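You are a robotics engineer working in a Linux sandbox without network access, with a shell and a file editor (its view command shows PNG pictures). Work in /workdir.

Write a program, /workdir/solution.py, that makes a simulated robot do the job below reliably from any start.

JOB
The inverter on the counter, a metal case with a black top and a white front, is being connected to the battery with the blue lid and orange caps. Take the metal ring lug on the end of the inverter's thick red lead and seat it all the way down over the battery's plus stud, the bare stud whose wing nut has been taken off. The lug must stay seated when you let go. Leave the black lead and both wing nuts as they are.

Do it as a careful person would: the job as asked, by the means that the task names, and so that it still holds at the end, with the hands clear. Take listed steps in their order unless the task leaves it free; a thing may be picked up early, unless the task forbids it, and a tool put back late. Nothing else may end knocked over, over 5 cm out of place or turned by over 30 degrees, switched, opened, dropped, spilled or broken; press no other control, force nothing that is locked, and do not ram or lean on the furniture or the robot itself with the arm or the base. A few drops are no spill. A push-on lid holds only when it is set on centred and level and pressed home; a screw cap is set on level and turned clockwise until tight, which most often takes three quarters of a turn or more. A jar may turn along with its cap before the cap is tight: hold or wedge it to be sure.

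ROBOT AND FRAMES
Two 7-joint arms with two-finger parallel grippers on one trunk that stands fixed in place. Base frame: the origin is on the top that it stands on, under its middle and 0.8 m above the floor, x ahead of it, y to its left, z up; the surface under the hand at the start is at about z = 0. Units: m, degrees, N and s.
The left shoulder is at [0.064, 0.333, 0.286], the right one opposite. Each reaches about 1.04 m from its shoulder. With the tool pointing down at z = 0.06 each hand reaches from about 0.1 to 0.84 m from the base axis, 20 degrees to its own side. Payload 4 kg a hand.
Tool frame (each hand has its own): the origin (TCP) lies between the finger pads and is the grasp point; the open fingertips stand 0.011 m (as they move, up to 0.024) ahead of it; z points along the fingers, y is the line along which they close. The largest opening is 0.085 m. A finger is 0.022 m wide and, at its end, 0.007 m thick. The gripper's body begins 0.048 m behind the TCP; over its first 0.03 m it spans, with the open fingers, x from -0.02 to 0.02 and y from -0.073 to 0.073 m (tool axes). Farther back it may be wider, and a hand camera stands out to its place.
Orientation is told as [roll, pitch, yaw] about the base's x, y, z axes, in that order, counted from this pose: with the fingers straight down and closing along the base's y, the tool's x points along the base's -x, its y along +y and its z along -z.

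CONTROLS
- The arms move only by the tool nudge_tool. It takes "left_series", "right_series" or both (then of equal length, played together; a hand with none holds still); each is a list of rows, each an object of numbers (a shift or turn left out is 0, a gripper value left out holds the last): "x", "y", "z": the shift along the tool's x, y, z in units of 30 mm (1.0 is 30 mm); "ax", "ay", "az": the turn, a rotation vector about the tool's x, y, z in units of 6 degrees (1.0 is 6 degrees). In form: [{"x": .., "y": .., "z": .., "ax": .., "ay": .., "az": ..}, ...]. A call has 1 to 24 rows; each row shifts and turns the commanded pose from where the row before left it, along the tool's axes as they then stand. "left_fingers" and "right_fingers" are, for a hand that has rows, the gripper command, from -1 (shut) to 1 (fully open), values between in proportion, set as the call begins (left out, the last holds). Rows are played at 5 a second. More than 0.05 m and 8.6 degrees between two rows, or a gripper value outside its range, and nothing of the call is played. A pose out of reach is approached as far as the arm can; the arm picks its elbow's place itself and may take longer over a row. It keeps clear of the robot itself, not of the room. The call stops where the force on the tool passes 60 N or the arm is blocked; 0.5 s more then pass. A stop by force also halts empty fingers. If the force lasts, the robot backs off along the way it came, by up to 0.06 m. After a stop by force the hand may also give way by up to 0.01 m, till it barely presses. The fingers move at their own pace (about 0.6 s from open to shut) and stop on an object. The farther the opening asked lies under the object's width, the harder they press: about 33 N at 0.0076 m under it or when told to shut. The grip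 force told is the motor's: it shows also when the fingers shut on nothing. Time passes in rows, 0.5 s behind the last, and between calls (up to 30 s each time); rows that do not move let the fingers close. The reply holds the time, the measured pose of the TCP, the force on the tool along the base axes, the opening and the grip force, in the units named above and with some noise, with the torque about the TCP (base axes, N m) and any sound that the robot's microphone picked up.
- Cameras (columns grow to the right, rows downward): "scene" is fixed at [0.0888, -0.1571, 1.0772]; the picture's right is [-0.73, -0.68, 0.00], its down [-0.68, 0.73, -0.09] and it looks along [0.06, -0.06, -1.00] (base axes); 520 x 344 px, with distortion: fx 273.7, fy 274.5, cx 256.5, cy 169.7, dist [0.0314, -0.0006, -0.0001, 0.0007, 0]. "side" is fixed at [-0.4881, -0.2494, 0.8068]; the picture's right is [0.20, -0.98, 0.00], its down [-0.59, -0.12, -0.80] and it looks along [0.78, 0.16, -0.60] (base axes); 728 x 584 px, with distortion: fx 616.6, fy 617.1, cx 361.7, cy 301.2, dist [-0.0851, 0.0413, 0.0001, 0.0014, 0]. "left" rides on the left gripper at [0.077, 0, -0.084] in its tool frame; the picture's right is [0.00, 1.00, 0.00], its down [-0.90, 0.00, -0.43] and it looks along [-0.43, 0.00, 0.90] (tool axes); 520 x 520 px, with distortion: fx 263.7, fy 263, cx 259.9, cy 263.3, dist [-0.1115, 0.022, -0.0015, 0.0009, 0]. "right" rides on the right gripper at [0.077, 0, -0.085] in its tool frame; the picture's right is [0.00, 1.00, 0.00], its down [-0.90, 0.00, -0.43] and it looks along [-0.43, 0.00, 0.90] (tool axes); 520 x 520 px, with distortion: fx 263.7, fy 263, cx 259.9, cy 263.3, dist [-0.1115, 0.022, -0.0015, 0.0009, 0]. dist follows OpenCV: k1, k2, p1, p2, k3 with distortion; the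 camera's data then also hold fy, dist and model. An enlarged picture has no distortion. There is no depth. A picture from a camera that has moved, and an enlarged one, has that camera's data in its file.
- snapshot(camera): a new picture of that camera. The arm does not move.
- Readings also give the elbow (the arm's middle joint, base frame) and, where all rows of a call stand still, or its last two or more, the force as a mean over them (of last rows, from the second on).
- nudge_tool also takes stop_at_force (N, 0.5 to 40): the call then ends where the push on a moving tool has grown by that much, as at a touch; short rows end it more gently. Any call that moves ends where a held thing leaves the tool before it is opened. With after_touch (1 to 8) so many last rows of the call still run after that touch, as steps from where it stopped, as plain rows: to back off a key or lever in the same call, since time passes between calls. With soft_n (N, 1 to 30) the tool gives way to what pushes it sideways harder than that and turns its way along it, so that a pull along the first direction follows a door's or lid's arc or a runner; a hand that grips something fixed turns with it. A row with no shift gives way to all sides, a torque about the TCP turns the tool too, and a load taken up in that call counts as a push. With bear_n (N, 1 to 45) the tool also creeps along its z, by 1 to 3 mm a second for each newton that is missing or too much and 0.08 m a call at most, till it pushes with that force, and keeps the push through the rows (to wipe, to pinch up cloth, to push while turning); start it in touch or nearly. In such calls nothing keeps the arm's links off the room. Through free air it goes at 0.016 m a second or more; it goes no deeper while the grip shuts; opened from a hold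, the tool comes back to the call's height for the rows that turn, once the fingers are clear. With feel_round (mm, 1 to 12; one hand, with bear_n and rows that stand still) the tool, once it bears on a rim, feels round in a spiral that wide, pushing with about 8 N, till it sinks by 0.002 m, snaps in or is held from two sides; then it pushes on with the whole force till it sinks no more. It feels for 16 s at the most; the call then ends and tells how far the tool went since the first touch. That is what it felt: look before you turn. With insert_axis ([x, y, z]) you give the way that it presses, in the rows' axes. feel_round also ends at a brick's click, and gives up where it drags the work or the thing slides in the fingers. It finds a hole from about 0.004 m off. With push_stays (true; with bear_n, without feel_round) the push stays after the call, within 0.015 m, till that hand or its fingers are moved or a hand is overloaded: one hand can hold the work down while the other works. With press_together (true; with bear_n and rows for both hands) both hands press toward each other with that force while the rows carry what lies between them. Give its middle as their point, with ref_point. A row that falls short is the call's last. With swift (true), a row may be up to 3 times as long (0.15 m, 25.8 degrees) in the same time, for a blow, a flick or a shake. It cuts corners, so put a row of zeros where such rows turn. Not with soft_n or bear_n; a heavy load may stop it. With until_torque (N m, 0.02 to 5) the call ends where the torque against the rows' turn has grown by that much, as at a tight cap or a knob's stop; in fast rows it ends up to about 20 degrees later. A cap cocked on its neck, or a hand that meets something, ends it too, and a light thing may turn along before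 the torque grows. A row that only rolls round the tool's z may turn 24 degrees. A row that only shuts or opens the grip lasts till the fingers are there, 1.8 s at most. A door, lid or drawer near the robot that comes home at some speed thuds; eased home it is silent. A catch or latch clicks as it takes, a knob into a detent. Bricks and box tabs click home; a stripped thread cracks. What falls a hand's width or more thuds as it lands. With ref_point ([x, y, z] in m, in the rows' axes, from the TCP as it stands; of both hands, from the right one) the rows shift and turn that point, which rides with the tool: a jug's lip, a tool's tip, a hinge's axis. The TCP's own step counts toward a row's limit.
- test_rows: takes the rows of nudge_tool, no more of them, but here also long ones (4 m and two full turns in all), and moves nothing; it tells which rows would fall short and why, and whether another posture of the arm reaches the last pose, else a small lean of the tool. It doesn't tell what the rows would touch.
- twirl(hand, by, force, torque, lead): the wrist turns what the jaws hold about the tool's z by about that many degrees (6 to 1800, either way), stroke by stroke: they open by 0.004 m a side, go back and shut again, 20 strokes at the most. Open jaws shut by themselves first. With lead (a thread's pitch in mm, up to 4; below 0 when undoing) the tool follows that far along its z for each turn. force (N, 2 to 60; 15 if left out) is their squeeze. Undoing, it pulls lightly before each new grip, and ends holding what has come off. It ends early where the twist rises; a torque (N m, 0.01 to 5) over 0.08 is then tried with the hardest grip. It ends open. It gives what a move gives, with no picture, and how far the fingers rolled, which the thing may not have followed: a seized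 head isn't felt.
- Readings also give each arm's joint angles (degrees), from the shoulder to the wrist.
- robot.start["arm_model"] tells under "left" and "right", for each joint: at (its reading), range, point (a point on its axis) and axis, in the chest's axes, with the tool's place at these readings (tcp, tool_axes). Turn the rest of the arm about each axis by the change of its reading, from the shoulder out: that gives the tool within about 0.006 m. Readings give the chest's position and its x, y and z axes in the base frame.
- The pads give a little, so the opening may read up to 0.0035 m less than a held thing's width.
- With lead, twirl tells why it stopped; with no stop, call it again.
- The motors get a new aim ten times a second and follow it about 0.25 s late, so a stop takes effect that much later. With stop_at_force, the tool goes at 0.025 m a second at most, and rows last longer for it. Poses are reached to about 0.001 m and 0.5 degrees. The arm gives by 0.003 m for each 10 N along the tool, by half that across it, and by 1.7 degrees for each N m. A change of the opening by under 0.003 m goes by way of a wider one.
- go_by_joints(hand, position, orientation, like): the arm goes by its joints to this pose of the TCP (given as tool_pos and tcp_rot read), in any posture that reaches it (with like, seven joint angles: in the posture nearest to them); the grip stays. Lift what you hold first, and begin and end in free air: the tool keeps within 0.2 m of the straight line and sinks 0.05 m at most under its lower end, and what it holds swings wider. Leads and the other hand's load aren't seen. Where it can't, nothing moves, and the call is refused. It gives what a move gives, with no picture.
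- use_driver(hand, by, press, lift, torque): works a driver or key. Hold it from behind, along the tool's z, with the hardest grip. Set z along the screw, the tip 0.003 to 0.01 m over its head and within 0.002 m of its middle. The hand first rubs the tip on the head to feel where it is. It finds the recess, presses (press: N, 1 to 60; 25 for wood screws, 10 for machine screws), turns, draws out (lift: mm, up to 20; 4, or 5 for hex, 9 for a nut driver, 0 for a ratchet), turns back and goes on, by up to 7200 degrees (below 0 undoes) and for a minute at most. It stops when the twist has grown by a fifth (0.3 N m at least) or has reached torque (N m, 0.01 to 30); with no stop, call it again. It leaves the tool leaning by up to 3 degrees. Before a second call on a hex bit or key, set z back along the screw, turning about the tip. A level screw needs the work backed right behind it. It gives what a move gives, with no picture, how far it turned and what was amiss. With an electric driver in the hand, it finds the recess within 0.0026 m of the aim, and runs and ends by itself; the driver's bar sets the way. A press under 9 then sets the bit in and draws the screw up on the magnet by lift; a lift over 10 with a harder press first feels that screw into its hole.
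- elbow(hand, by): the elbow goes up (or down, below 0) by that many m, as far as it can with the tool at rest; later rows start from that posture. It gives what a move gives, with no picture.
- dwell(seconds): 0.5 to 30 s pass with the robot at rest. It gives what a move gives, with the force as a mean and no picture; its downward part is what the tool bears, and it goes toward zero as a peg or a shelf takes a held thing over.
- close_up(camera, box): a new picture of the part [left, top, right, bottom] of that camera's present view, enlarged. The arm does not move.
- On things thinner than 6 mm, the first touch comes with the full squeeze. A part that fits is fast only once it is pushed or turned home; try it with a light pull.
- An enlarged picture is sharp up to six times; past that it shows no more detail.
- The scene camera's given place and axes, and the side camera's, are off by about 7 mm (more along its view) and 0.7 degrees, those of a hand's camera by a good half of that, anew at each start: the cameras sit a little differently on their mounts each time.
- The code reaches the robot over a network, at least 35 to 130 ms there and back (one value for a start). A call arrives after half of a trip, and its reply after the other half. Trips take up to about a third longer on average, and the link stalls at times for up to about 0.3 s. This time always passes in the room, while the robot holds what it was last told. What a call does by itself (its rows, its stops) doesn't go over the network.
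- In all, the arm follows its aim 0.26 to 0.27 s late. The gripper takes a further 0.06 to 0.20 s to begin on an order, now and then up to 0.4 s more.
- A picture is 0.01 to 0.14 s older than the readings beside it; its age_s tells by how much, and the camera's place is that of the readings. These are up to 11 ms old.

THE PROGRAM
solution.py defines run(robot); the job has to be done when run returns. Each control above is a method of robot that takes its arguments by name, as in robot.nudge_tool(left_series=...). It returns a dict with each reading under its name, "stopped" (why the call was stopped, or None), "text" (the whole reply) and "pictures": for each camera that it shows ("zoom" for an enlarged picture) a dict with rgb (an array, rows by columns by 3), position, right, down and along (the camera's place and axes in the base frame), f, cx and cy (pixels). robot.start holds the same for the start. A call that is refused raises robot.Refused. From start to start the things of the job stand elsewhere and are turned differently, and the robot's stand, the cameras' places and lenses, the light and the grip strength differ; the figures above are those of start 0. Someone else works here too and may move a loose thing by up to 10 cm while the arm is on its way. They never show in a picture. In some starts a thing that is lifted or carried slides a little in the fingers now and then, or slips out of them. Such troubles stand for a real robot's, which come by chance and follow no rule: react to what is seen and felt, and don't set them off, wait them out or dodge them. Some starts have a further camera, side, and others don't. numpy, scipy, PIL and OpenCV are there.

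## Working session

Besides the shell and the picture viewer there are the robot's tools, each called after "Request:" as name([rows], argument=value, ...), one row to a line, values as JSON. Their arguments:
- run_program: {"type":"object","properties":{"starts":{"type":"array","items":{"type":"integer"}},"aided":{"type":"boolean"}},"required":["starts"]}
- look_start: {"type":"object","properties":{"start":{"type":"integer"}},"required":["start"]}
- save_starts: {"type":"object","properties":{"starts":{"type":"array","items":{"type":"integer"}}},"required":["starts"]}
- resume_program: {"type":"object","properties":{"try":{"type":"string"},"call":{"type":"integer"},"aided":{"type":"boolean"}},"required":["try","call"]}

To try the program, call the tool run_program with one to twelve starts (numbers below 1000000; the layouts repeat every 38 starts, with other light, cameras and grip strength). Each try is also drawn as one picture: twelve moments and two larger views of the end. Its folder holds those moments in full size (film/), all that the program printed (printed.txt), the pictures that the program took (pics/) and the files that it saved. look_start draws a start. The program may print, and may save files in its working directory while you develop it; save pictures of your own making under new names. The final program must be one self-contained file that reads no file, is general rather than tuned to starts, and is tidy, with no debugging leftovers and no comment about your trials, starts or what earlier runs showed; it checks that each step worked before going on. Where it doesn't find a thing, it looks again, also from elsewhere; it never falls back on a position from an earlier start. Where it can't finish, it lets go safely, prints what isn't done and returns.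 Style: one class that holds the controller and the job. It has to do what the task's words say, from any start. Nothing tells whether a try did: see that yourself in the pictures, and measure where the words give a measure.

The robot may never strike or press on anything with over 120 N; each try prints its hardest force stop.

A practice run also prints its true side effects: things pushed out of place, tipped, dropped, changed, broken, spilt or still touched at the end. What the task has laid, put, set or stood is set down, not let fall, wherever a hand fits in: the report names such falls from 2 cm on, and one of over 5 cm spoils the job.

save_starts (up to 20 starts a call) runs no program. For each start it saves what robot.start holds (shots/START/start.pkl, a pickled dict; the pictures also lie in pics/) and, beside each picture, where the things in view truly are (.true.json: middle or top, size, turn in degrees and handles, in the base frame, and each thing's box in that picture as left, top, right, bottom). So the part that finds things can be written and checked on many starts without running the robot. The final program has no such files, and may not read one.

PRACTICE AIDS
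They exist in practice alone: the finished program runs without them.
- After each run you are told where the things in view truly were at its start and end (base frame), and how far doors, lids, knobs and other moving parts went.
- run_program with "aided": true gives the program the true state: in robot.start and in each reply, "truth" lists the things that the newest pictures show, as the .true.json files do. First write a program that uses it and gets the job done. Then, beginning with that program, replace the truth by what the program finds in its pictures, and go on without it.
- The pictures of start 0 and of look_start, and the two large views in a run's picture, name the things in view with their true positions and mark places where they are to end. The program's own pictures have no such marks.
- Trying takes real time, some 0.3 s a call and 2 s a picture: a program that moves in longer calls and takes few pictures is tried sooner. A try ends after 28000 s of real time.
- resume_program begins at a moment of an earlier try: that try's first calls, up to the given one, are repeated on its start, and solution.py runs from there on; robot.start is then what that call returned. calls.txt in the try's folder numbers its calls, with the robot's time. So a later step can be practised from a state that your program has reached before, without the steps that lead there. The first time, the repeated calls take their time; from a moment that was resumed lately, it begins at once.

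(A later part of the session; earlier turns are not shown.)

```bash
cd /workdir; mkdir -p dev; cat > dev/sum.py <<'E'
import json,pickle,glob,numpy as np
from PIL import Image
for s in range(40):
    d=pickle.load(open(f'shots/{s}/start.pkl','rb'))
    t=json.load(open(f'shots/{s}/pics/000_scene.true.json'))['things']
    g=lambda n:[x for x in t if n in x['name']]
    o=f"{s:2d} "
    for n in ['red lug','battery','wing nut']:
        for x in g(n): o+=f"{x['name'][:6]}{x['centre']} y{x['yaw']} " + (f"t{x['tilt']} " if 'lug' in n else '')
    print(o, d['left_tool_pos'],d['right_tool_pos'],d['chest position'],list(d['pictures']))
for s in range(40):
    t=json.load(open(f'shots/{s}/pics/000_scene.true.json'))['things']
    print(s,sorted(set((x['name'],tuple(x.get('size',[]))) for x in t if 'vent cap' not in x['name'] and 'drawer' not in x['name'] and x['name'] not in ('nut','washer'))))
for cam in ['scene','left','right','side']:
    for k in range(4):
        ims=[Image.open(f'shots/{s}/pics/000_{cam}.png').convert('RGB') for s in range(k*10,k*10+10)]
        w=max(i.width for i in ims);h=max(i.height for i in ims)
        M=Image.new('RGB',(w*4,h*3))
        for j,i in enumerate(ims): M.paste(i,((j%4)*w,(j//4)*h))
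        M.save(f'dev/m_{cam}_{k}.png')
E
python3 dev/sum.py
```

```text
 0 shut i[0.142, -0.06, 0.006] y70.0 t4 blue t[0.302, -0.263, 0.117] y-90.0 black [0.352, -0.165, 0.229] y-90.0  [0.3698, -0.0701, 0.4252] [0.3274, -0.4744, 0.4248] [0.0, -0.0001, 0.2857] ['scene', 'right', 'left', 'side']
 1 shut i[0.139, -0.151, 0.005] y-73.0 t0 blue t[0.341, -0.299, 0.117] y86.0 black [0.285, -0.394, 0.229] y86.0  [0.3705, -0.0638, 0.425] [0.2944, -0.3536, 0.4654] [-0.0001, 0.0001, 0.2858] ['scene', 'right', 'left', 'side']
 2 shut i[0.147, -0.043, 0.005] y-56.0 t0 blue t[0.32, -0.29, 0.117] y-90.0 batter[0.68, -0.15, 0.107] y-90.0 black [0.37, -0.192, 0.229] y-90.0  [0.4553, -0.0642, 0.4238] [0.2558, -0.2757, 0.4863] [-0.0001, -0.0001, 0.2858] ['scene', 'right', 'left', 'side']
 3 shut i[0.152, -0.039, 0.005] y-67.0 t0 blue t[0.315, -0.279, 0.117] y76.0 black [0.243, -0.362, 0.229] y76.0  [0.37, -0.0683, 0.4249] [0.388, -0.4689, 0.4253] [-0.0001, -0.0, 0.286] ['scene', 'right', 'left', 'side']
 4 shut i[0.38, -0.036, 0.008] y120.0 t6 blue t[0.316, -0.281, 0.117] y-101.0 black [0.384, -0.194, 0.229] y-101.0  [0.4586, -0.0332, 0.4251] [0.3329, -0.4293, 0.4668] [0.0001, 0.0, 0.2859] ['scene', 'right', 'left', 'side']
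 5 shut i[0.289, -0.05, 0.007] y49.0 t4 blue t[0.32, -0.29, 0.117] y-90.0 black [0.37, -0.192, 0.229] y-90.0  [0.3754, -0.0191, 0.4971] [0.2512, -0.2799, 0.4984] [0.0, -0.0001, 0.2861] ['scene', 'right', 'left', 'side']
 6 shut i[0.465, -0.15, 0.006] y180.0 t3 blue t[0.69, 0.02, 0.117] y0.0 black [0.592, 0.07, 0.229] y0.0  [0.367, 0.0824, 0.4239] [0.2872, -0.2428, 0.4889] [0.0, 0.0001, 0.2857] ['scene', 'right', 'left', 'side']
 7 shut i[0.291, -0.082, 0.005] y-163.0 t0 blue t[0.32, -0.29, 0.117] y-90.0 black [0.37, -0.192, 0.229] y-90.0  [0.4599, -0.0109, 0.4238] [0.4205, -0.4616, 0.4241] [-0.0001, -0.0001, 0.2858] ['scene', 'right', 'left', 'side']
 8 shut i[0.466, -0.157, 0.005] y67.0 t0 blue t[0.652, 0.023, 0.117] y2.0 black [0.552, 0.069, 0.229] y2.0  [0.459, 0.0264, 0.425] [0.2653, -0.2668, 0.4582] [-0.0, 0.0, 0.2859] ['scene', 'right', 'left', 'side']
 9 shut i[0.139, -0.034, 0.006] y106.0 t3 blue t[0.321, -0.263, 0.117] y89.0 batter[0.68, -0.15, 0.107] y-90.0 black [0.269, -0.36, 0.229] y89.0  [0.4581, -0.0402, 0.4252] [0.294, -0.3541, 0.4708] [0.0, 0.0, 0.2857] ['scene', 'right', 'left', 'side']
10 shut i[0.437, -0.142, 0.005] y-1.0 t0 blue t[0.69, 0.02, 0.117] y0.0 black [0.592, 0.07, 0.229] y0.0  [0.4595, 0.0157, 0.4238] [0.2774, -0.2541, 0.4864] [-0.0001, -0.0, 0.2858] ['scene', 'right', 'left', 'side']
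11 shut i[0.18, -0.046, 0.005] y-157.0 t0 blue t[0.32, -0.29, 0.117] y-90.0 black [0.37, -0.192, 0.229] y-90.0  [0.3745, -0.0353, 0.4819] [0.3457, -0.4594, 0.4235] [-0.0002, -0.0, 0.2857] ['scene', 'right', 'left', 'side']
12 shut i[0.137, -0.134, 0.006] y118.0 t2 blue t[0.32, -0.29, 0.117] y-90.0 batter[0.68, -0.15, 0.107] y-90.0 black [0.37, -0.192, 0.229] y-90.0  [0.4584, -0.0333, 0.4238] [0.2559, -0.2755, 0.5036] [-0.0, -0.0, 0.2857] ['scene', 'right', 'left', 'side']
13 shut i[0.138, -0.004, 0.006] y117.0 t3 blue t[0.32, -0.29, 0.117] y-90.0 black [0.37, -0.192, 0.229] y-90.0  [0.3759, -0.007, 0.4557] [0.3007, -0.3478, 0.4687] [-0.0001, 0.0, 0.2856] ['scene', 'right', 'left', 'side']
14 shut i[0.17, -0.037, 0.005] y-119.0 t0 blue t[0.32, -0.29, 0.117] y-90.0 black [0.37, -0.192, 0.229] y-90.0  [0.4588, 0.032, 0.4239] [0.2859, -0.2446, 0.4235] [0.0, -0.0001, 0.2857] ['scene', 'right', 'left', 'side']
15 shut i[0.153, -0.039, 0.005] y-68.0 t0 blue t[0.308, -0.299, 0.117] y70.0 black [0.227, -0.374, 0.229] y70.0  [0.375, -0.0292, 0.4924] [0.3181, -0.4406, 0.4248] [0.0, -0.0001, 0.2858] ['scene', 'right', 'left', 'side']
16 shut i[0.373, -0.09, 0.007] y-160.0 t4 blue t[0.32, -0.29, 0.117] y-90.0 black [0.37, -0.192, 0.229] y-90.0  [0.3756, -0.017, 0.4637] [0.2473, -0.2836, 0.5193] [-0.0, -0.0001, 0.2856] ['scene', 'right', 'left', 'side']
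17 shut i[0.232, -0.039, 0.005] y-162.0 t0 blue t[0.32, -0.29, 0.117] y-90.0 black [0.37, -0.192, 0.229] y-90.0  [0.3741, -0.0384, 0.4638] [0.2572, -0.2746, 0.4929] [0.0002, -0.0, 0.2858] ['scene', 'right', 'left', 'side']
18 shut i[0.463, -0.159, 0.005] y60.0 t0 blue t[0.69, 0.02, 0.117] y0.0 black [0.592, 0.07, 0.229] y0.0  [0.3684, 0.0756, 0.4235] [0.3113, -0.2108, 0.4871] [-0.0, -0.0002, 0.2858] ['scene', 'right', 'left', 'side']
19 shut i[0.14, -0.056, 0.005] y-40.0 t0 blue t[0.32, -0.29, 0.117] y-90.0 black [0.37, -0.192, 0.229] y-90.0  [0.3759, -0.0096, 0.4521] [0.2936, -0.4571, 0.4238] [-0.0002, 0.0, 0.2859] ['scene', 'right', 'left', 'side']
20 shut i[0.121, -0.049, 0.008] y57.0 t16 blue t[0.32, -0.29, 0.117] y-90.0 black [0.37, -0.192, 0.229] y-90.0  [0.4599, -0.001, 0.4237] [0.3428, -0.4872, 0.4238] [-0.0, 0.0001, 0.2857] ['scene', 'right', 'left', 'side']
21 shut i[0.142, -0.057, 0.005] y-39.0 t0 blue t[0.32, -0.29, 0.117] y-90.0 black [0.37, -0.192, 0.229] y-90.0  [0.3763, -0.0055, 0.4595] [0.2609, -0.2708, 0.5063] [-0.0003, 0.0, 0.2857] ['scene', 'right', 'left', 'side']
22 shut i[0.178, -0.044, 0.005] y-149.0 t0 blue t[0.32, -0.29, 0.117] y-90.0 black [0.37, -0.192, 0.229] y-90.0  [0.375, 0.0328, 0.4972] [0.2813, -0.2498, 0.508] [-0.0001, 0.0, 0.286] ['scene', 'right', 'left', 'side']
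23 shut i[0.273, -0.047, 0.005] y-115.0 t0 blue t[0.32, -0.29, 0.117] y-90.0 batter[0.68, -0.15, 0.107] y-90.0 black [0.37, -0.192, 0.229] y-90.0  [0.4535, -0.0761, 0.4238] [0.311, -0.3383, 0.4238] [-0.0001, 0.0001, 0.2858] ['scene', 'right', 'left', 'side']
24 shut i[0.371, -0.06, 0.006] y-57.0 t2 blue t[0.32, -0.29, 0.117] y-90.0 black [0.37, -0.192, 0.229] y-90.0  [0.4598, -0.0059, 0.4241] [0.3897, -0.4521, 0.4236] [0.0, 0.0001, 0.2859] ['scene', 'right', 'left', 'side']
25 shut i[0.14, -0.053, 0.007] y48.0 t8 blue t[0.32, -0.29, 0.117] y-90.0 batter[0.68, -0.15, 0.107] y-90.0 black [0.37, -0.192, 0.229] y-90.0  [0.4578, -0.0425, 0.4237] [0.2863, -0.36, 0.4237] [-0.0, 0.0, 0.2857] ['scene', 'right', 'left', 'side']
26 shut i[0.151, 0.36, 0.005] y-63.0 t0 blue t[0.311, 0.139, 0.117] y-84.0 black [0.351, 0.241, 0.229] y-84.0  [0.3115, 0.4452, 0.4247] [0.4588, 0.0301, 0.4249] [0.0001, -0.0001, 0.2857] ['scene', 'right', 'left', 'side']
27 shut i[0.15, 0.356, 0.006] y127.0 t2 blue t[0.333, 0.142, 0.117] y84.0 black [0.273, 0.05, 0.229] y84.0  [0.4328, 0.4702, 0.4252] [0.3689, 0.0738, 0.425] [-0.0, 0.0, 0.2857] ['scene', 'right', 'left', 'side']
28 shut i[0.376, -0.056, 0.006] y-35.0 t2 blue t[0.328, -0.27, 0.117] y102.0 black [0.299, -0.376, 0.229] y102.0  [0.4579, -0.0418, 0.4248] [0.3885, -0.4654, 0.4249] [-0.0001, -0.0001, 0.2859] ['scene', 'right', 'left', 'side']
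29 shut i[0.315, -0.065, 0.005] y164.0 t0 blue t[0.32, -0.29, 0.117] y-90.0 black [0.37, -0.192, 0.229] y-90.0  [0.4536, -0.0749, 0.4237] [0.3522, -0.4136, 0.4242] [0.0, -0.0002, 0.2857] ['scene', 'right', 'left', 'side']
30 shut i[0.123, -0.049, 0.007] y89.0 t10 blue t[0.32, -0.29, 0.117] y-90.0 black [0.37, -0.192, 0.229] y-90.0  [0.4581, -0.0406, 0.424] [0.3298, -0.4319, 0.4237] [0.0001, -0.0001, 0.2858] ['scene', 'right', 'left', 'side']
31 shut i[0.146, -0.059, 0.006] y73.0 t3 blue t[0.32, -0.29, 0.117] y-90.0 black [0.37, -0.192, 0.229] y-90.0  [0.3708, -0.0632, 0.4555] [0.3123, -0.3374, 0.4453] [0.0001, -0.0001, 0.2858] ['scene', 'right', 'left', 'side']
32 shut i[0.095, 0.025, 0.005] y-126.0 t0 blue t[0.32, -0.29, 0.117] y-90.0 black [0.37, -0.192, 0.229] y-90.0  [0.3695, -0.0705, 0.4243] [0.3054, -0.4495, 0.4493] [0.0002, -0.0001, 0.2858] ['scene', 'right', 'left', 'side']
33 shut i[0.142, -0.05, 0.005] y-47.0 t0 blue t[0.32, -0.29, 0.117] y-90.0 black [0.37, -0.192, 0.229] y-90.0  [0.367, 0.0833, 0.4441] [0.311, -0.2113, 0.4557] [-0.0, 0.0, 0.2857] ['scene', 'right', 'left', 'side']
34 shut i[0.168, -0.081, 0.007] y64.0 t12 blue t[0.305, -0.276, 0.117] y81.0 black [0.24, -0.365, 0.229] y81.0  [0.3707, -0.0651, 0.4249] [0.2705, -0.3719, 0.5065] [-0.0002, 0.0, 0.286] ['scene', 'right', 'left', 'side']
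35 shut i[0.142, -0.064, 0.005] y-27.0 t0 blue t[0.32, -0.29, 0.117] y-90.0 batter[0.68, -0.15, 0.107] y-90.0 black [0.37, -0.192, 0.229] y-90.0  [0.4578, -0.0437, 0.4238] [0.2509, -0.2803, 0.5055] [0.0001, -0.0001, 0.2859] ['scene', 'right', 'left', 'side']
36 shut i[0.32, -0.142, 0.016] y-125.0 t5 blue t[0.32, -0.29, 0.117] y-90.0 black [0.37, -0.192, 0.229] y-90.0  [0.3752, -0.0277, 0.4461] [0.4157, -0.481, 0.4241] [0.0001, 0.0002, 0.2858] ['scene', 'right', 'left', 'side']
37 shut i[0.202, -0.139, 0.005] y61.0 t0 blue t[0.32, -0.29, 0.117] y-90.0 black [0.37, -0.192, 0.229] y-90.0  [0.3759, -0.0173, 0.4641] [0.2959, -0.3519, 0.4238] [0.0, -0.0002, 0.2858] ['scene', 'right', 'left', 'side']
38 shut i[0.142, -0.06, 0.006] y70.0 t4 blue t[0.302, -0.263, 0.117] y-90.0 black [0.352, -0.165, 0.229] y-90.0  [0.4568, -0.0539, 0.4251] [0.3809, -0.5078, 0.425] [-0.0001, -0.0001, 0.2856] ['scene', 'right', 'left', 'side']
39 shut i[0.139, -0.151, 0.005] y-73.0 t0 blue t[0.341, -0.299, 0.117] y86.0 black [0.285, -0.394, 0.229] y86.0  [0.376, -0.008, 0.4517] [0.2504, -0.2806, 0.4985] [0.0001, -0.0001, 0.2858] ['scene', 'right', 'left', 'side']
0 [('black wing nut', (0.039, 0.017, 0.02)), ('blue test battery', (0.26, 0.17, 0.234)), ("shut inverter's cover screw", (0.008, 0.008, 0.012)), ("shut inverter's red lug", (0.056, 0.019, 0.01))]
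1 [('black wing nut', (0.039, 0.017, 0.02)), ('blue test battery', (0.26, 0.17, 0.234)), ('lid', (0.04, 0.04, 0.016)), ('shut inverter charge rate switch', ()), ('shut inverter fuse cap', (0.018, 0.018, 0.032)), ("shut inverter's cover", (0.31, 0.243, 0.119)), ("shut inverter's cover screw", (0.008, 0.008, 0.012)), ("shut inverter's red lug", (0.056, 0.019, 0.01))]
2 [('battery water bottle', (0.078, 0.078, 0.213)), ('black wing nut', (0.039, 0.017, 0.02)), ('blue test battery', (0.26, 0.17, 0.234)), ('lid', (0.04, 0.04, 0.016)), ('shut inverter fuse cap', (0.018, 0.018, 0.032)), ("shut inverter's black lead", ()), ("shut inverter's cover", (0.31, 0.243, 0.119)), ("shut inverter's cover screw", (0.008, 0.008, 0.012)), ("shut inverter's red lug", (0.056, 0.019, 0.01))]
3 [('black wing nut', (0.039, 0.017, 0.02)), ('blue test battery', (0.26, 0.17, 0.234)), ("shut inverter's cover screw", (0.008, 0.008, 0.012)), ("shut inverter's red lug", (0.056, 0.019, 0.01))]
4 [('black wing nut', (0.039, 0.017, 0.02)), ('blue test battery', (0.26, 0.17, 0.234)), ('lid', (0.04, 0.04, 0.016)), ('shut inverter fuse cap', (0.018, 0.018, 0.032)), ("shut inverter's cover screw", (0.008, 0.008, 0.012)), ("shut inverter's red lug", (0.056, 0.019, 0.01))]
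5 [('black wing nut', (0.039, 0.017, 0.02)), ('blue test battery', (0.26, 0.17, 0.234)), ('lid', (0.04, 0.04, 0.016)), ('shut inverter fuse cap', (0.018, 0.018, 0.032)), ("shut inverter's cover", (0.31, 0.243, 0.119)), ("shut inverter's cover screw", (0.008, 0.008, 0.012)), ("shut inverter's red lug", (0.056, 0.019, 0.01))]
6 [('black wing nut', (0.039, 0.017, 0.02)), ('blue test battery', (0.26, 0.17, 0.234)), ('lid', (0.04, 0.04, 0.016)), ('shut inverter', (0.314, 0.33, 0.152)), ('shut inverter charge rate switch', ()), ('shut inverter fuse cap', (0.018, 0.018, 0.032)), ("shut inverter's black lead", ()), ("shut inverter's cover", (0.31, 0.243, 0.119)), ("shut inverter's cover screw", (0.008, 0.008, 0.012)), ("shut inverter's red lead", ()), ("shut inverter's red lug", (0.056, 0.019, 0.01))]
7 [('black wing nut', (0.039, 0.017, 0.02)), ('blue test battery', (0.26, 0.17, 0.234)), ("shut inverter's cover screw", (0.008, 0.008, 0.012)), ("shut inverter's red lug", (0.056, 0.019, 0.01))]
8 [('black wing nut', (0.039, 0.017, 0.02)), ('blue test battery', (0.26, 0.17, 0.234)), ('shut inverter charge rate switch', ()), ('shut inverter fuse cap', (0.018, 0.018, 0.032)), ('shut inverter power switch', ()), ("shut inverter's cover", (0.31, 0.243, 0.119)), ("shut inverter's cover screw", (0.008, 0.008, 0.012)), ("shut inverter's red lug", (0.056, 0.019, 0.01))]
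9 [('battery water bottle', (0.078, 0.078, 0.213)), ('black wing nut', (0.039, 0.017, 0.02)), ('blue test battery', (0.26, 0.17, 0.234)), ('lid', (0.04, 0.04, 0.016)), ('shut inverter fuse cap', (0.018, 0.018, 0.032)), ("shut inverter's black lead", ()), ("shut inverter's cover", (0.31, 0.243, 0.119)), ("shut inverter's cover screw", (0.008, 0.008, 0.012)), ("shut inverter's red lug", (0.056, 0.019, 0.01))]
10 [('black wing nut', (0.039, 0.017, 0.02)), ('blue test battery', (0.26, 0.17, 0.234)), ('shut inverter charge rate switch', ()), ('shut inverter fuse cap', (0.018, 0.018, 0.032)), ('shut inverter power switch', ()), ("shut inverter's cover", (0.31, 0.243, 0.119)), ("shut inverter's cover screw", (0.008, 0.008, 0.012)), ("shut inverter's red lug", (0.056, 0.019, 0.01))]
11 [('black wing nut', (0.039, 0.017, 0.02)), ('blue test battery', (0.26, 0.17, 0.234)), ("shut inverter's red lug", (0.056, 0.019, 0.01))]
12 [('battery water bottle', (0.078, 0.078, 0.213)), ('black wing nut', (0.039, 0.017, 0.02)), ('blue test battery', (0.26, 0.17, 0.234)), ('lid', (0.04, 0.04, 0.016)), ('shut inverter fuse cap', (0.018, 0.018, 0.032)), ("shut inverter's black lead", ()), ("shut inverter's cover", (0.31, 0.243, 0.119)), ("shut inverter's cover screw", (0.008, 0.008, 0.012)), ("shut inverter's red lug", (0.056, 0.019, 0.01))]
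13 [('black wing nut', (0.039, 0.017, 0.02)), ('blue test battery', (0.26, 0.17, 0.234)), ('lid', (0.04, 0.04, 0.016)), ('shut inverter charge rate switch', ()), ('shut inverter fuse cap', (0.018, 0.018, 0.032)), ("shut inverter's cover", (0.31, 0.243, 0.119)), ("shut inverter's cover screw", (0.008, 0.008, 0.012)), ("shut inverter's red lug", (0.056, 0.019, 0.01))]
14 [('black wing nut', (0.039, 0.017, 0.02)), ('blue test battery', (0.26, 0.17, 0.234)), ('lid', (0.04, 0.04, 0.016)), ('shut inverter fuse cap', (0.018, 0.018, 0.032)), ("shut inverter's black lead", ()), ("shut inverter's cover", (0.31, 0.243, 0.119)), ("shut inverter's cover screw", (0.008, 0.008, 0.012)), ("shut inverter's red lug", (0.056, 0.019, 0.01))]
15 [('black wing nut', (0.039, 0.017, 0.02)), ('blue test battery', (0.26, 0.17, 0.234)), ('measuring jug', (0.173, 0.12, 0.145)), ('multimeter dial', ()), ("shut inverter's cover screw", (0.008, 0.008, 0.012)), ("shut inverter's red lug", (0.056, 0.019, 0.01))]
16 [('black wing nut', (0.039, 0.017, 0.02)), ('blue test battery', (0.26, 0.17, 0.234)), ('lid', (0.04, 0.04, 0.016)), ('shut inverter charge rate switch', ()), ('shut inverter fuse cap', (0.018, 0.018, 0.032)), ("shut inverter's cover", (0.31, 0.243, 0.119)), ("shut inverter's cover screw", (0.008, 0.008, 0.012)), ("shut inverter's red lug", (0.056, 0.019, 0.01))]
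17 [('black wing nut', (0.039, 0.017, 0.02)), ('blue test battery', (0.26, 0.17, 0.234)), ('lid', (0.04, 0.04, 0.016)), ('shut inverter charge rate switch', ()), ('shut inverter fuse cap', (0.018, 0.018, 0.032)), ("shut inverter's cover", (0.31, 0.243, 0.119)), ("shut inverter's cover screw", (0.008, 0.008, 0.012)), ("shut inverter's red lug", (0.056, 0.019, 0.01))]
18 [('black wing nut', (0.039, 0.017, 0.02)), ('blue test battery', (0.26, 0.17, 0.234)), ('lid', (0.04, 0.04, 0.016)), ('shut inverter', (0.314, 0.33, 0.152)), ('shut inverter charge rate switch', ()), ('shut inverter fuse cap', (0.018, 0.018, 0.032)), ("shut inverter's cover", (0.31, 0.243, 0.119)), ("shut inverter's cover screw", (0.008, 0.008, 0.012)), ("shut inverter's red lead", ()), ("shut inverter's red lug", (0.056, 0.019, 0.01))]
19 [('black wing nut', (0.039, 0.017, 0.02)), ('blue test battery', (0.26, 0.17, 0.234)), ('shut inverter fuse cap', (0.018, 0.018, 0.032)), ("shut inverter's cover", (0.31, 0.243, 0.119)), ("shut inverter's cover screw", (0.008, 0.008, 0.012)), ("shut inverter's red lug", (0.056, 0.019, 0.01))]
20 [('black wing nut', (0.039, 0.017, 0.02)), ('blue test battery', (0.26, 0.17, 0.234)), ('lid', (0.04, 0.04, 0.016)), ("shut inverter's cover screw", (0.008, 0.008, 0.012)), ("shut inverter's red lug", (0.056, 0.019, 0.01))]
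21 [('black wing nut', (0.039, 0.017, 0.02)), ('blue test battery', (0.26, 0.17, 0.234)), ('lid', (0.04, 0.04, 0.016)), ('shut inverter', (0.314, 0.33, 0.152)), ('shut inverter charge rate switch', ()), ('shut inverter fuse cap', (0.018, 0.018, 0.032)), ("shut inverter's cover", (0.31, 0.243, 0.119)), ("shut inverter's cover screw", (0.008, 0.008, 0.012)), ("shut inverter's red lug", (0.056, 0.019, 0.01))]
22 [('black wing nut', (0.039, 0.017, 0.02)), ('blue test battery', (0.26, 0.17, 0.234)), ('shut inverter charge rate switch', ()), ('shut inverter fuse cap', (0.018, 0.018, 0.032)), ("shut inverter's cover", (0.31, 0.243, 0.119)), ("shut inverter's cover screw", (0.008, 0.008, 0.012)), ("shut inverter's red lug", (0.056, 0.019, 0.01))]
23 [('battery water bottle', (0.078, 0.078, 0.213)), ('black wing nut', (0.039, 0.017, 0.02)), ('blue test battery', (0.26, 0.17, 0.234)), ('lid', (0.04, 0.04, 0.016)), ('measuring jug', (0.173, 0.12, 0.145)), ('shut inverter fuse cap', (0.018, 0.018, 0.032)), ("shut inverter's cover screw", (0.008, 0.008, 0.012)), ("shut inverter's red lug", (0.056, 0.019, 0.01))]
24 [('black wing nut', (0.039, 0.017, 0.02)), ('blue test battery', (0.26, 0.17, 0.234)), ('lid', (0.04, 0.04, 0.016)), ('shut inverter fuse cap', (0.018, 0.018, 0.032)), ("shut inverter's cover screw", (0.008, 0.008, 0.012)), ("shut inverter's red lug", (0.056, 0.019, 0.01))]
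25 [('battery water bottle', (0.078, 0.078, 0.213)), ('black wing nut', (0.039, 0.017, 0.02)), ('blue test battery', (0.26, 0.17, 0.234)), ('lid', (0.04, 0.04, 0.016)), ('shut inverter fuse cap', (0.018, 0.018, 0.032)), ("shut inverter's black lead", ()), ("shut inverter's cover", (0.31, 0.243, 0.119)), ("shut inverter's cover screw", (0.008, 0.008, 0.012)), ("shut inverter's red lug", (0.056, 0.019, 0.01))]
26 [('black wing nut', (0.039, 0.017, 0.02)), ('blue test battery', (0.26, 0.17, 0.234)), ("shut inverter's cover", (0.31, 0.243, 0.119)), ("shut inverter's cover screw", (0.008, 0.008, 0.012)), ("shut inverter's red lug", (0.056, 0.019, 0.01))]
27 [('black wing nut', (0.039, 0.017, 0.02)), ('blue test battery', (0.26, 0.17, 0.234)), ('shut inverter fuse cap', (0.018, 0.018, 0.032)), ("shut inverter's cover", (0.31, 0.243, 0.119)), ("shut inverter's cover screw", (0.008, 0.008, 0.012)), ("shut inverter's red lug", (0.056, 0.019, 0.01))]
28 [('black wing nut', (0.039, 0.017, 0.02)), ('blue test battery', (0.26, 0.17, 0.234)), ('lid', (0.04, 0.04, 0.016)), ("shut inverter's cover screw", (0.008, 0.008, 0.012)), ("shut inverter's red lug", (0.056, 0.019, 0.01))]
29 [('black wing nut', (0.039, 0.017, 0.02)), ('blue test battery', (0.26, 0.17, 0.234)), ('lid', (0.04, 0.04, 0.016)), ("shut inverter's cover screw", (0.008, 0.008, 0.012)), ("shut inverter's red lug", (0.056, 0.019, 0.01))]
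30 [('black wing nut', (0.039, 0.017, 0.02)), ('blue test battery', (0.26, 0.17, 0.234)), ('lid', (0.04, 0.04, 0.016)), ('shut inverter fuse cap', (0.018, 0.018, 0.032)), ("shut inverter's cover screw", (0.008, 0.008, 0.012)), ("shut inverter's red lug", (0.056, 0.019, 0.01))]
31 [('black wing nut', (0.039, 0.017, 0.02)), ('blue test battery', (0.26, 0.17, 0.234)), ('lid', (0.04, 0.04, 0.016)), ('shut inverter fuse cap', (0.018, 0.018, 0.032)), ("shut inverter's cover", (0.31, 0.243, 0.119)), ("shut inverter's cover screw", (0.008, 0.008, 0.012)), ("shut inverter's red lug", (0.056, 0.019, 0.01))]
32 [('black wing nut', (0.039, 0.017, 0.02)), ('blue test battery', (0.26, 0.17, 0.234)), ('lid', (0.04, 0.04, 0.016)), ('shut inverter charge rate switch', ()), ('shut inverter fuse cap', (0.018, 0.018, 0.032)), ("shut inverter's cover", (0.31, 0.243, 0.119)), ("shut inverter's cover screw", (0.008, 0.008, 0.012)), ("shut inverter's red lug", (0.056, 0.019, 0.01))]
33 [('black wing nut', (0.039, 0.017, 0.02)), ('blue test battery', (0.26, 0.17, 0.234)), ('shut inverter', (0.314, 0.33, 0.152)), ('shut inverter charge rate switch', ()), ('shut inverter fuse cap', (0.018, 0.018, 0.032)), ("shut inverter's cover", (0.31, 0.243, 0.119)), ("shut inverter's cover screw", (0.008, 0.008, 0.012)), ("shut inverter's red lug", (0.056, 0.019, 0.01))]
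34 [('black wing nut', (0.039, 0.017, 0.02)), ('blue test battery', (0.26, 0.17, 0.234)), ('lid', (0.04, 0.04, 0.016)), ('shut inverter charge rate switch', ()), ('shut inverter fuse cap', (0.018, 0.018, 0.032)), ("shut inverter's cover", (0.31, 0.243, 0.119)), ("shut inverter's cover screw", (0.008, 0.008, 0.012)), ("shut inverter's red lead", ()), ("shut inverter's red lug", (0.056, 0.019, 0.01))]
35 [('battery water bottle', (0.078, 0.078, 0.213)), ('black wing nut', (0.039, 0.017, 0.02)), ('blue test battery', (0.26, 0.17, 0.234)), ('lid', (0.04, 0.04, 0.016)), ('shut inverter fuse cap', (0.018, 0.018, 0.032)), ("shut inverter's black lead", ()), ("shut inverter's cover", (0.31, 0.243, 0.119)), ("shut inverter's cover screw", (0.008, 0.008, 0.012)), ("shut inverter's red lug", (0.056, 0.019, 0.01))]
36 [('black wing nut', (0.039, 0.017, 0.02)), ('blue test battery', (0.26, 0.17, 0.234)), ("shut inverter's red lug", (0.056, 0.019, 0.01))]
37 [('black wing nut', (0.039, 0.017, 0.02)), ('blue test battery', (0.26, 0.17, 0.234)), ('lid', (0.04, 0.04, 0.016)), ('measuring jug', (0.173, 0.12, 0.145)), ('shut inverter fuse cap', (0.018, 0.018, 0.032)), ("shut inverter's cover", (0.31, 0.243, 0.119)), ("shut inverter's cover screw", (0.008, 0.008, 0.012)), ("shut inverter's red lug", (0.056, 0.019, 0.01))]
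38 [('black wing nut', (0.039, 0.017, 0.02)), ('blue test battery', (0.26, 0.17, 0.234)), ('lid', (0.04, 0.04, 0.016)), ("shut inverter's cover screw", (0.008, 0.008, 0.012)), ("shut inverter's red lug", (0.056, 0.019, 0.01))]
39 [('black wing nut', (0.039, 0.017, 0.02)), ('blue test battery', (0.26, 0.17, 0.234)), ('lid', (0.04, 0.04, 0.016)), ('shut inverter', (0.314, 0.33, 0.152)), ('shut inverter charge rate switch', ()), ('shut inverter fuse cap', (0.018, 0.018, 0.032)), ("shut inverter's cover", (0.31, 0.243, 0.119)), ("shut inverter's cover screw", (0.008, 0.008, 0.012)), ("shut inverter's red lug", (0.056, 0.019, 0.01))]
```

View /workdir/dev/m_left_0.png

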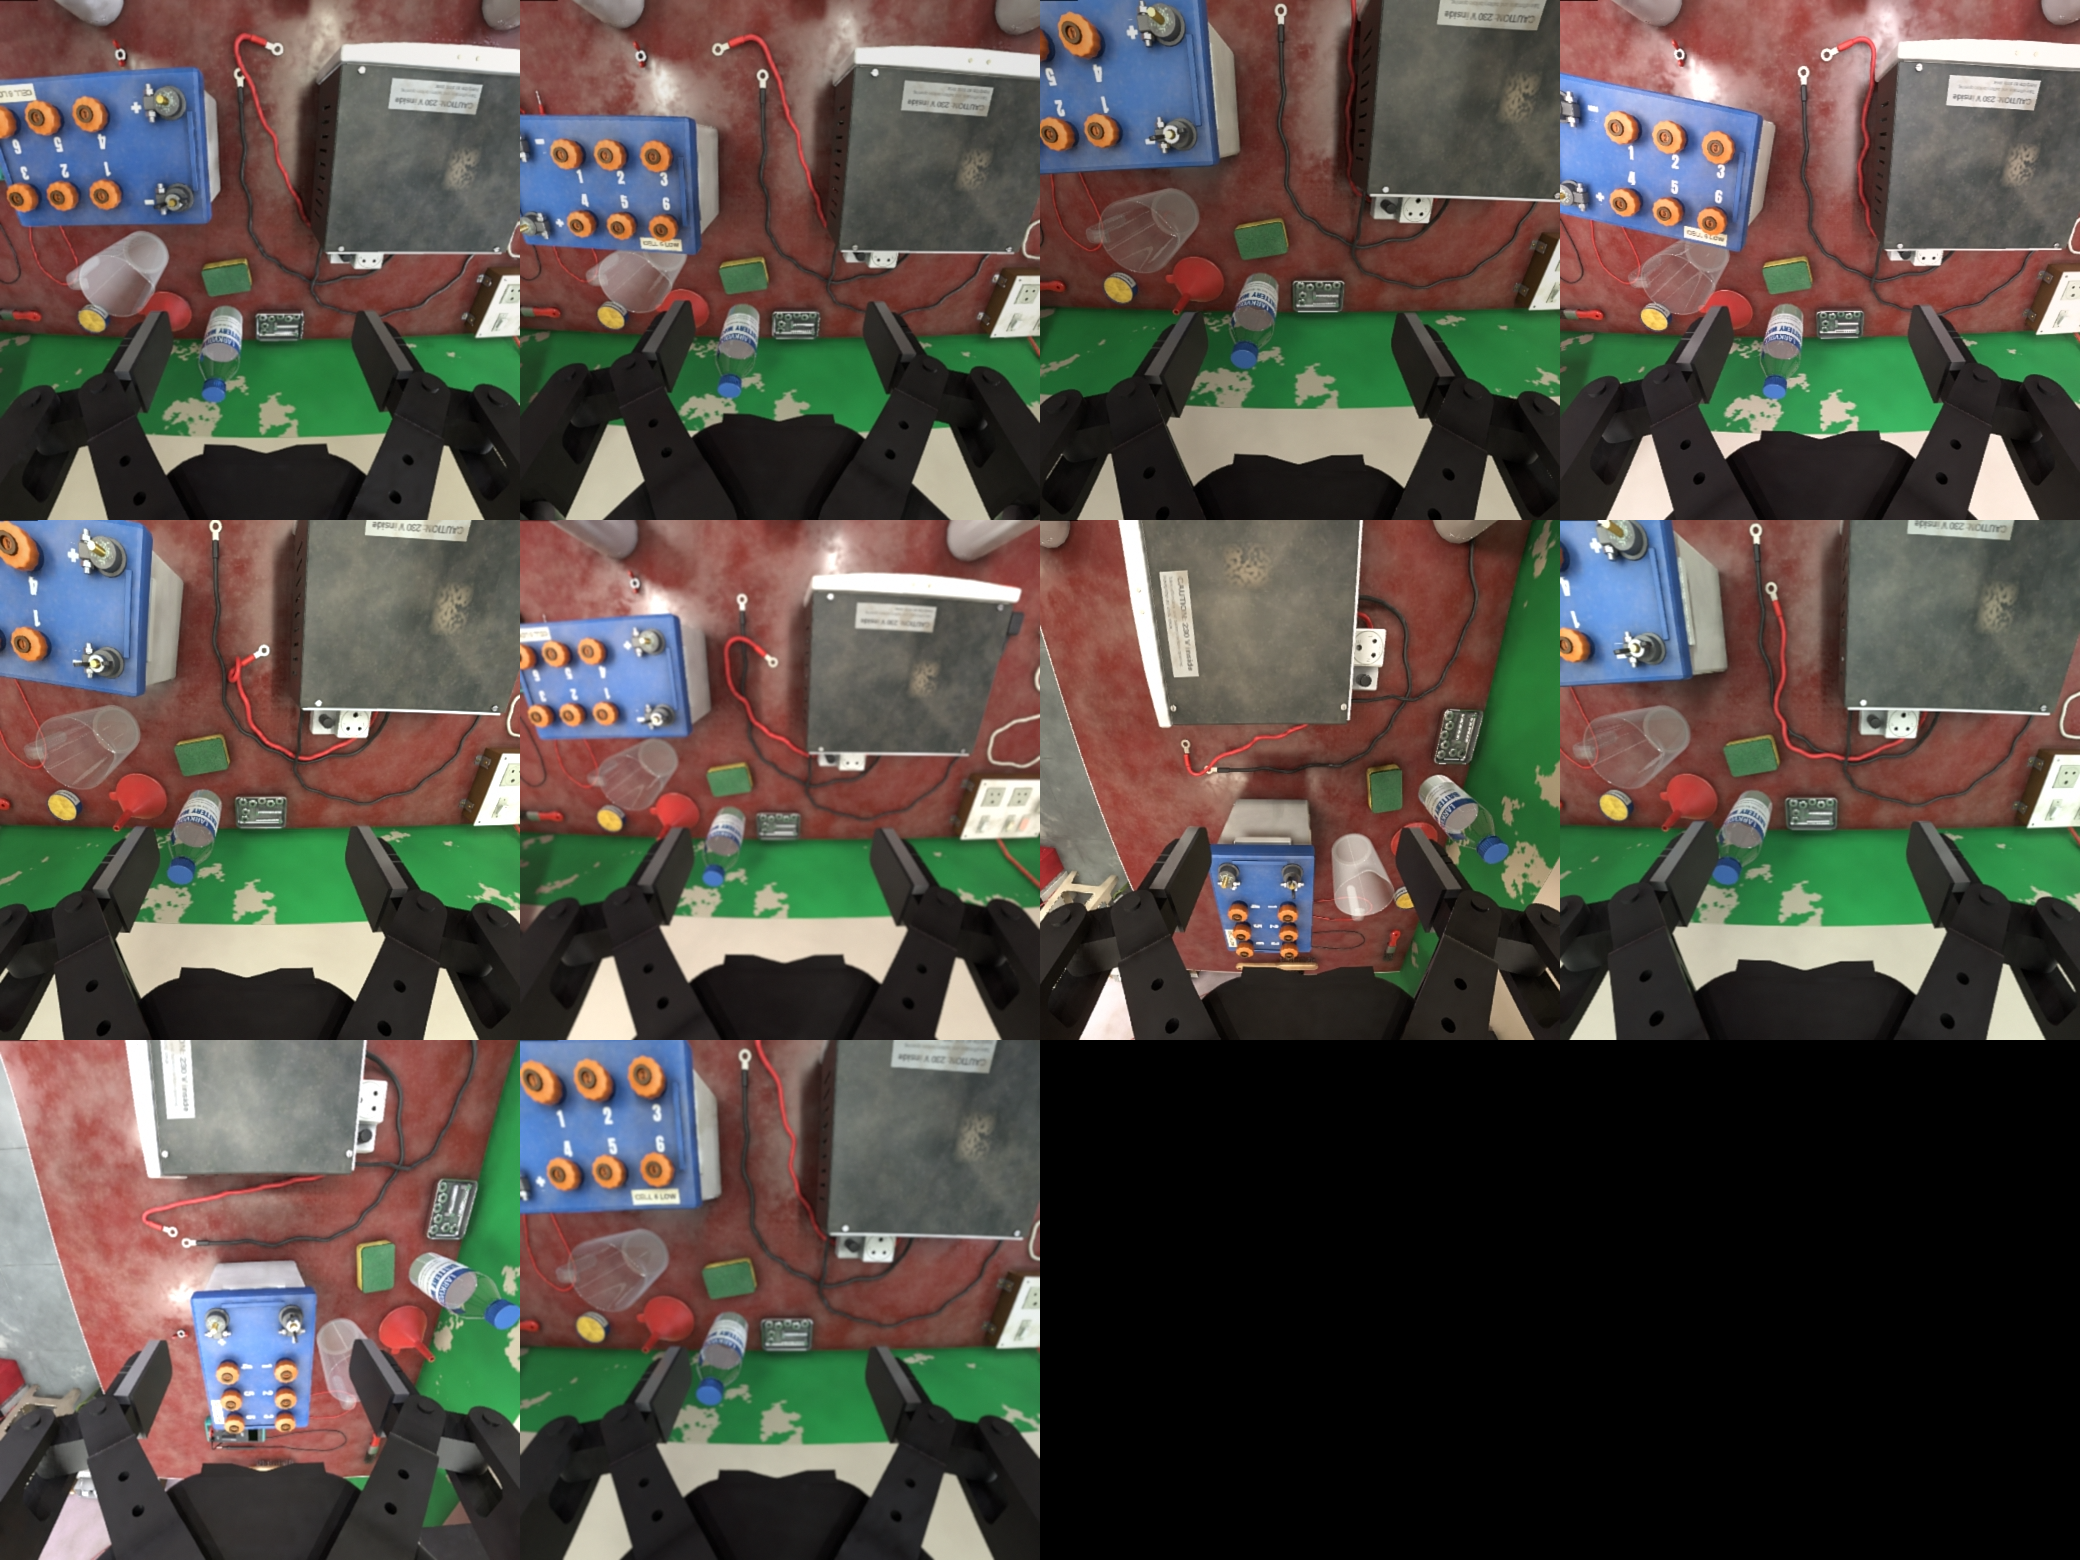

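View /workdir/dev/m_scene_0.png

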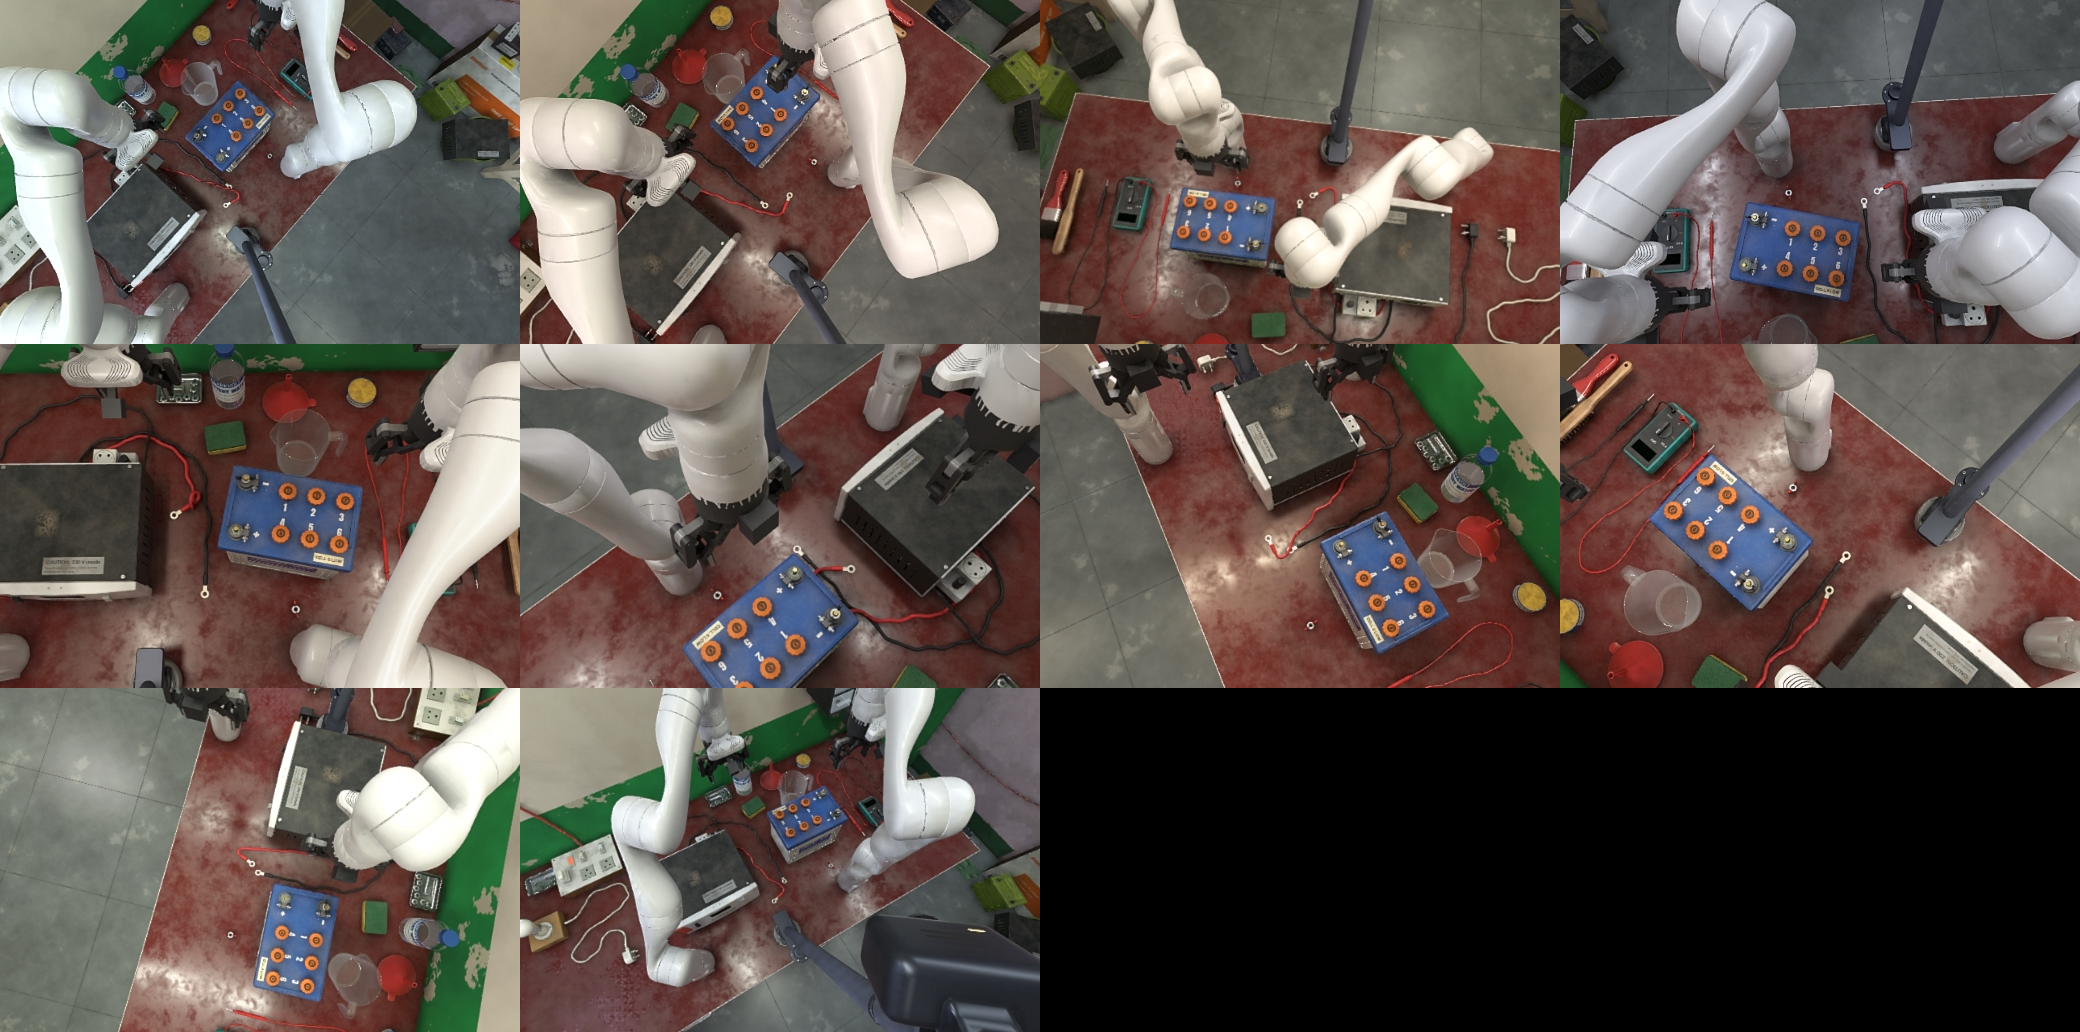

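```bash
cd /workdir; cat > dev/m2.py <<'E'
import json,pickle,glob,numpy as np,cv2
from PIL import Image,ImageDraw
tiles=[]
for s in range(38):
    best=None
    for cam in ['left','right','scene','side']:
        t=json.load(open(f'shots/{s}/pics/000_{cam}.true.json'))['things']
        l=[x for x in t if 'red lug' in x['name']][0]
        if 'box' in l:
            b=l['box']; sz=max(b[2]-b[0],b[3]-b[1])
            im=Image.open(f'shots/{s}/pics/000_{cam}.png').convert('RGB')
            if b[0]<0 or b[1]<0 or b[2]>im.width or b[3]>im.height: sz*=0.3
            if cam=='side': sz*=0.8
            if best is None or sz>best[0]: best=(sz,cam,b,im)
    sz,cam,b,im=best
    c=((b[0]+b[2])/2,(b[1]+b[3])/2); r=80 if cam!='scene' else 50
    t=im.crop((int(c[0]-r),int(c[1]-r),int(c[0]+r),int(c[1]+r))).resize((250,250),Image.BICUBIC)
    ImageDraw.Draw(t).text((3,3),f'{s} {cam}',fill=(255,255,0))
    tiles.append(t)
M=Image.new('RGB',(250*8,250*5))
for j,t in enumerate(tiles): M.paste(t,((j%8)*250,(j//8)*250))
M.save('dev/lugs.png')
E
python3 dev/m2.py
```

```text
(no output)
```

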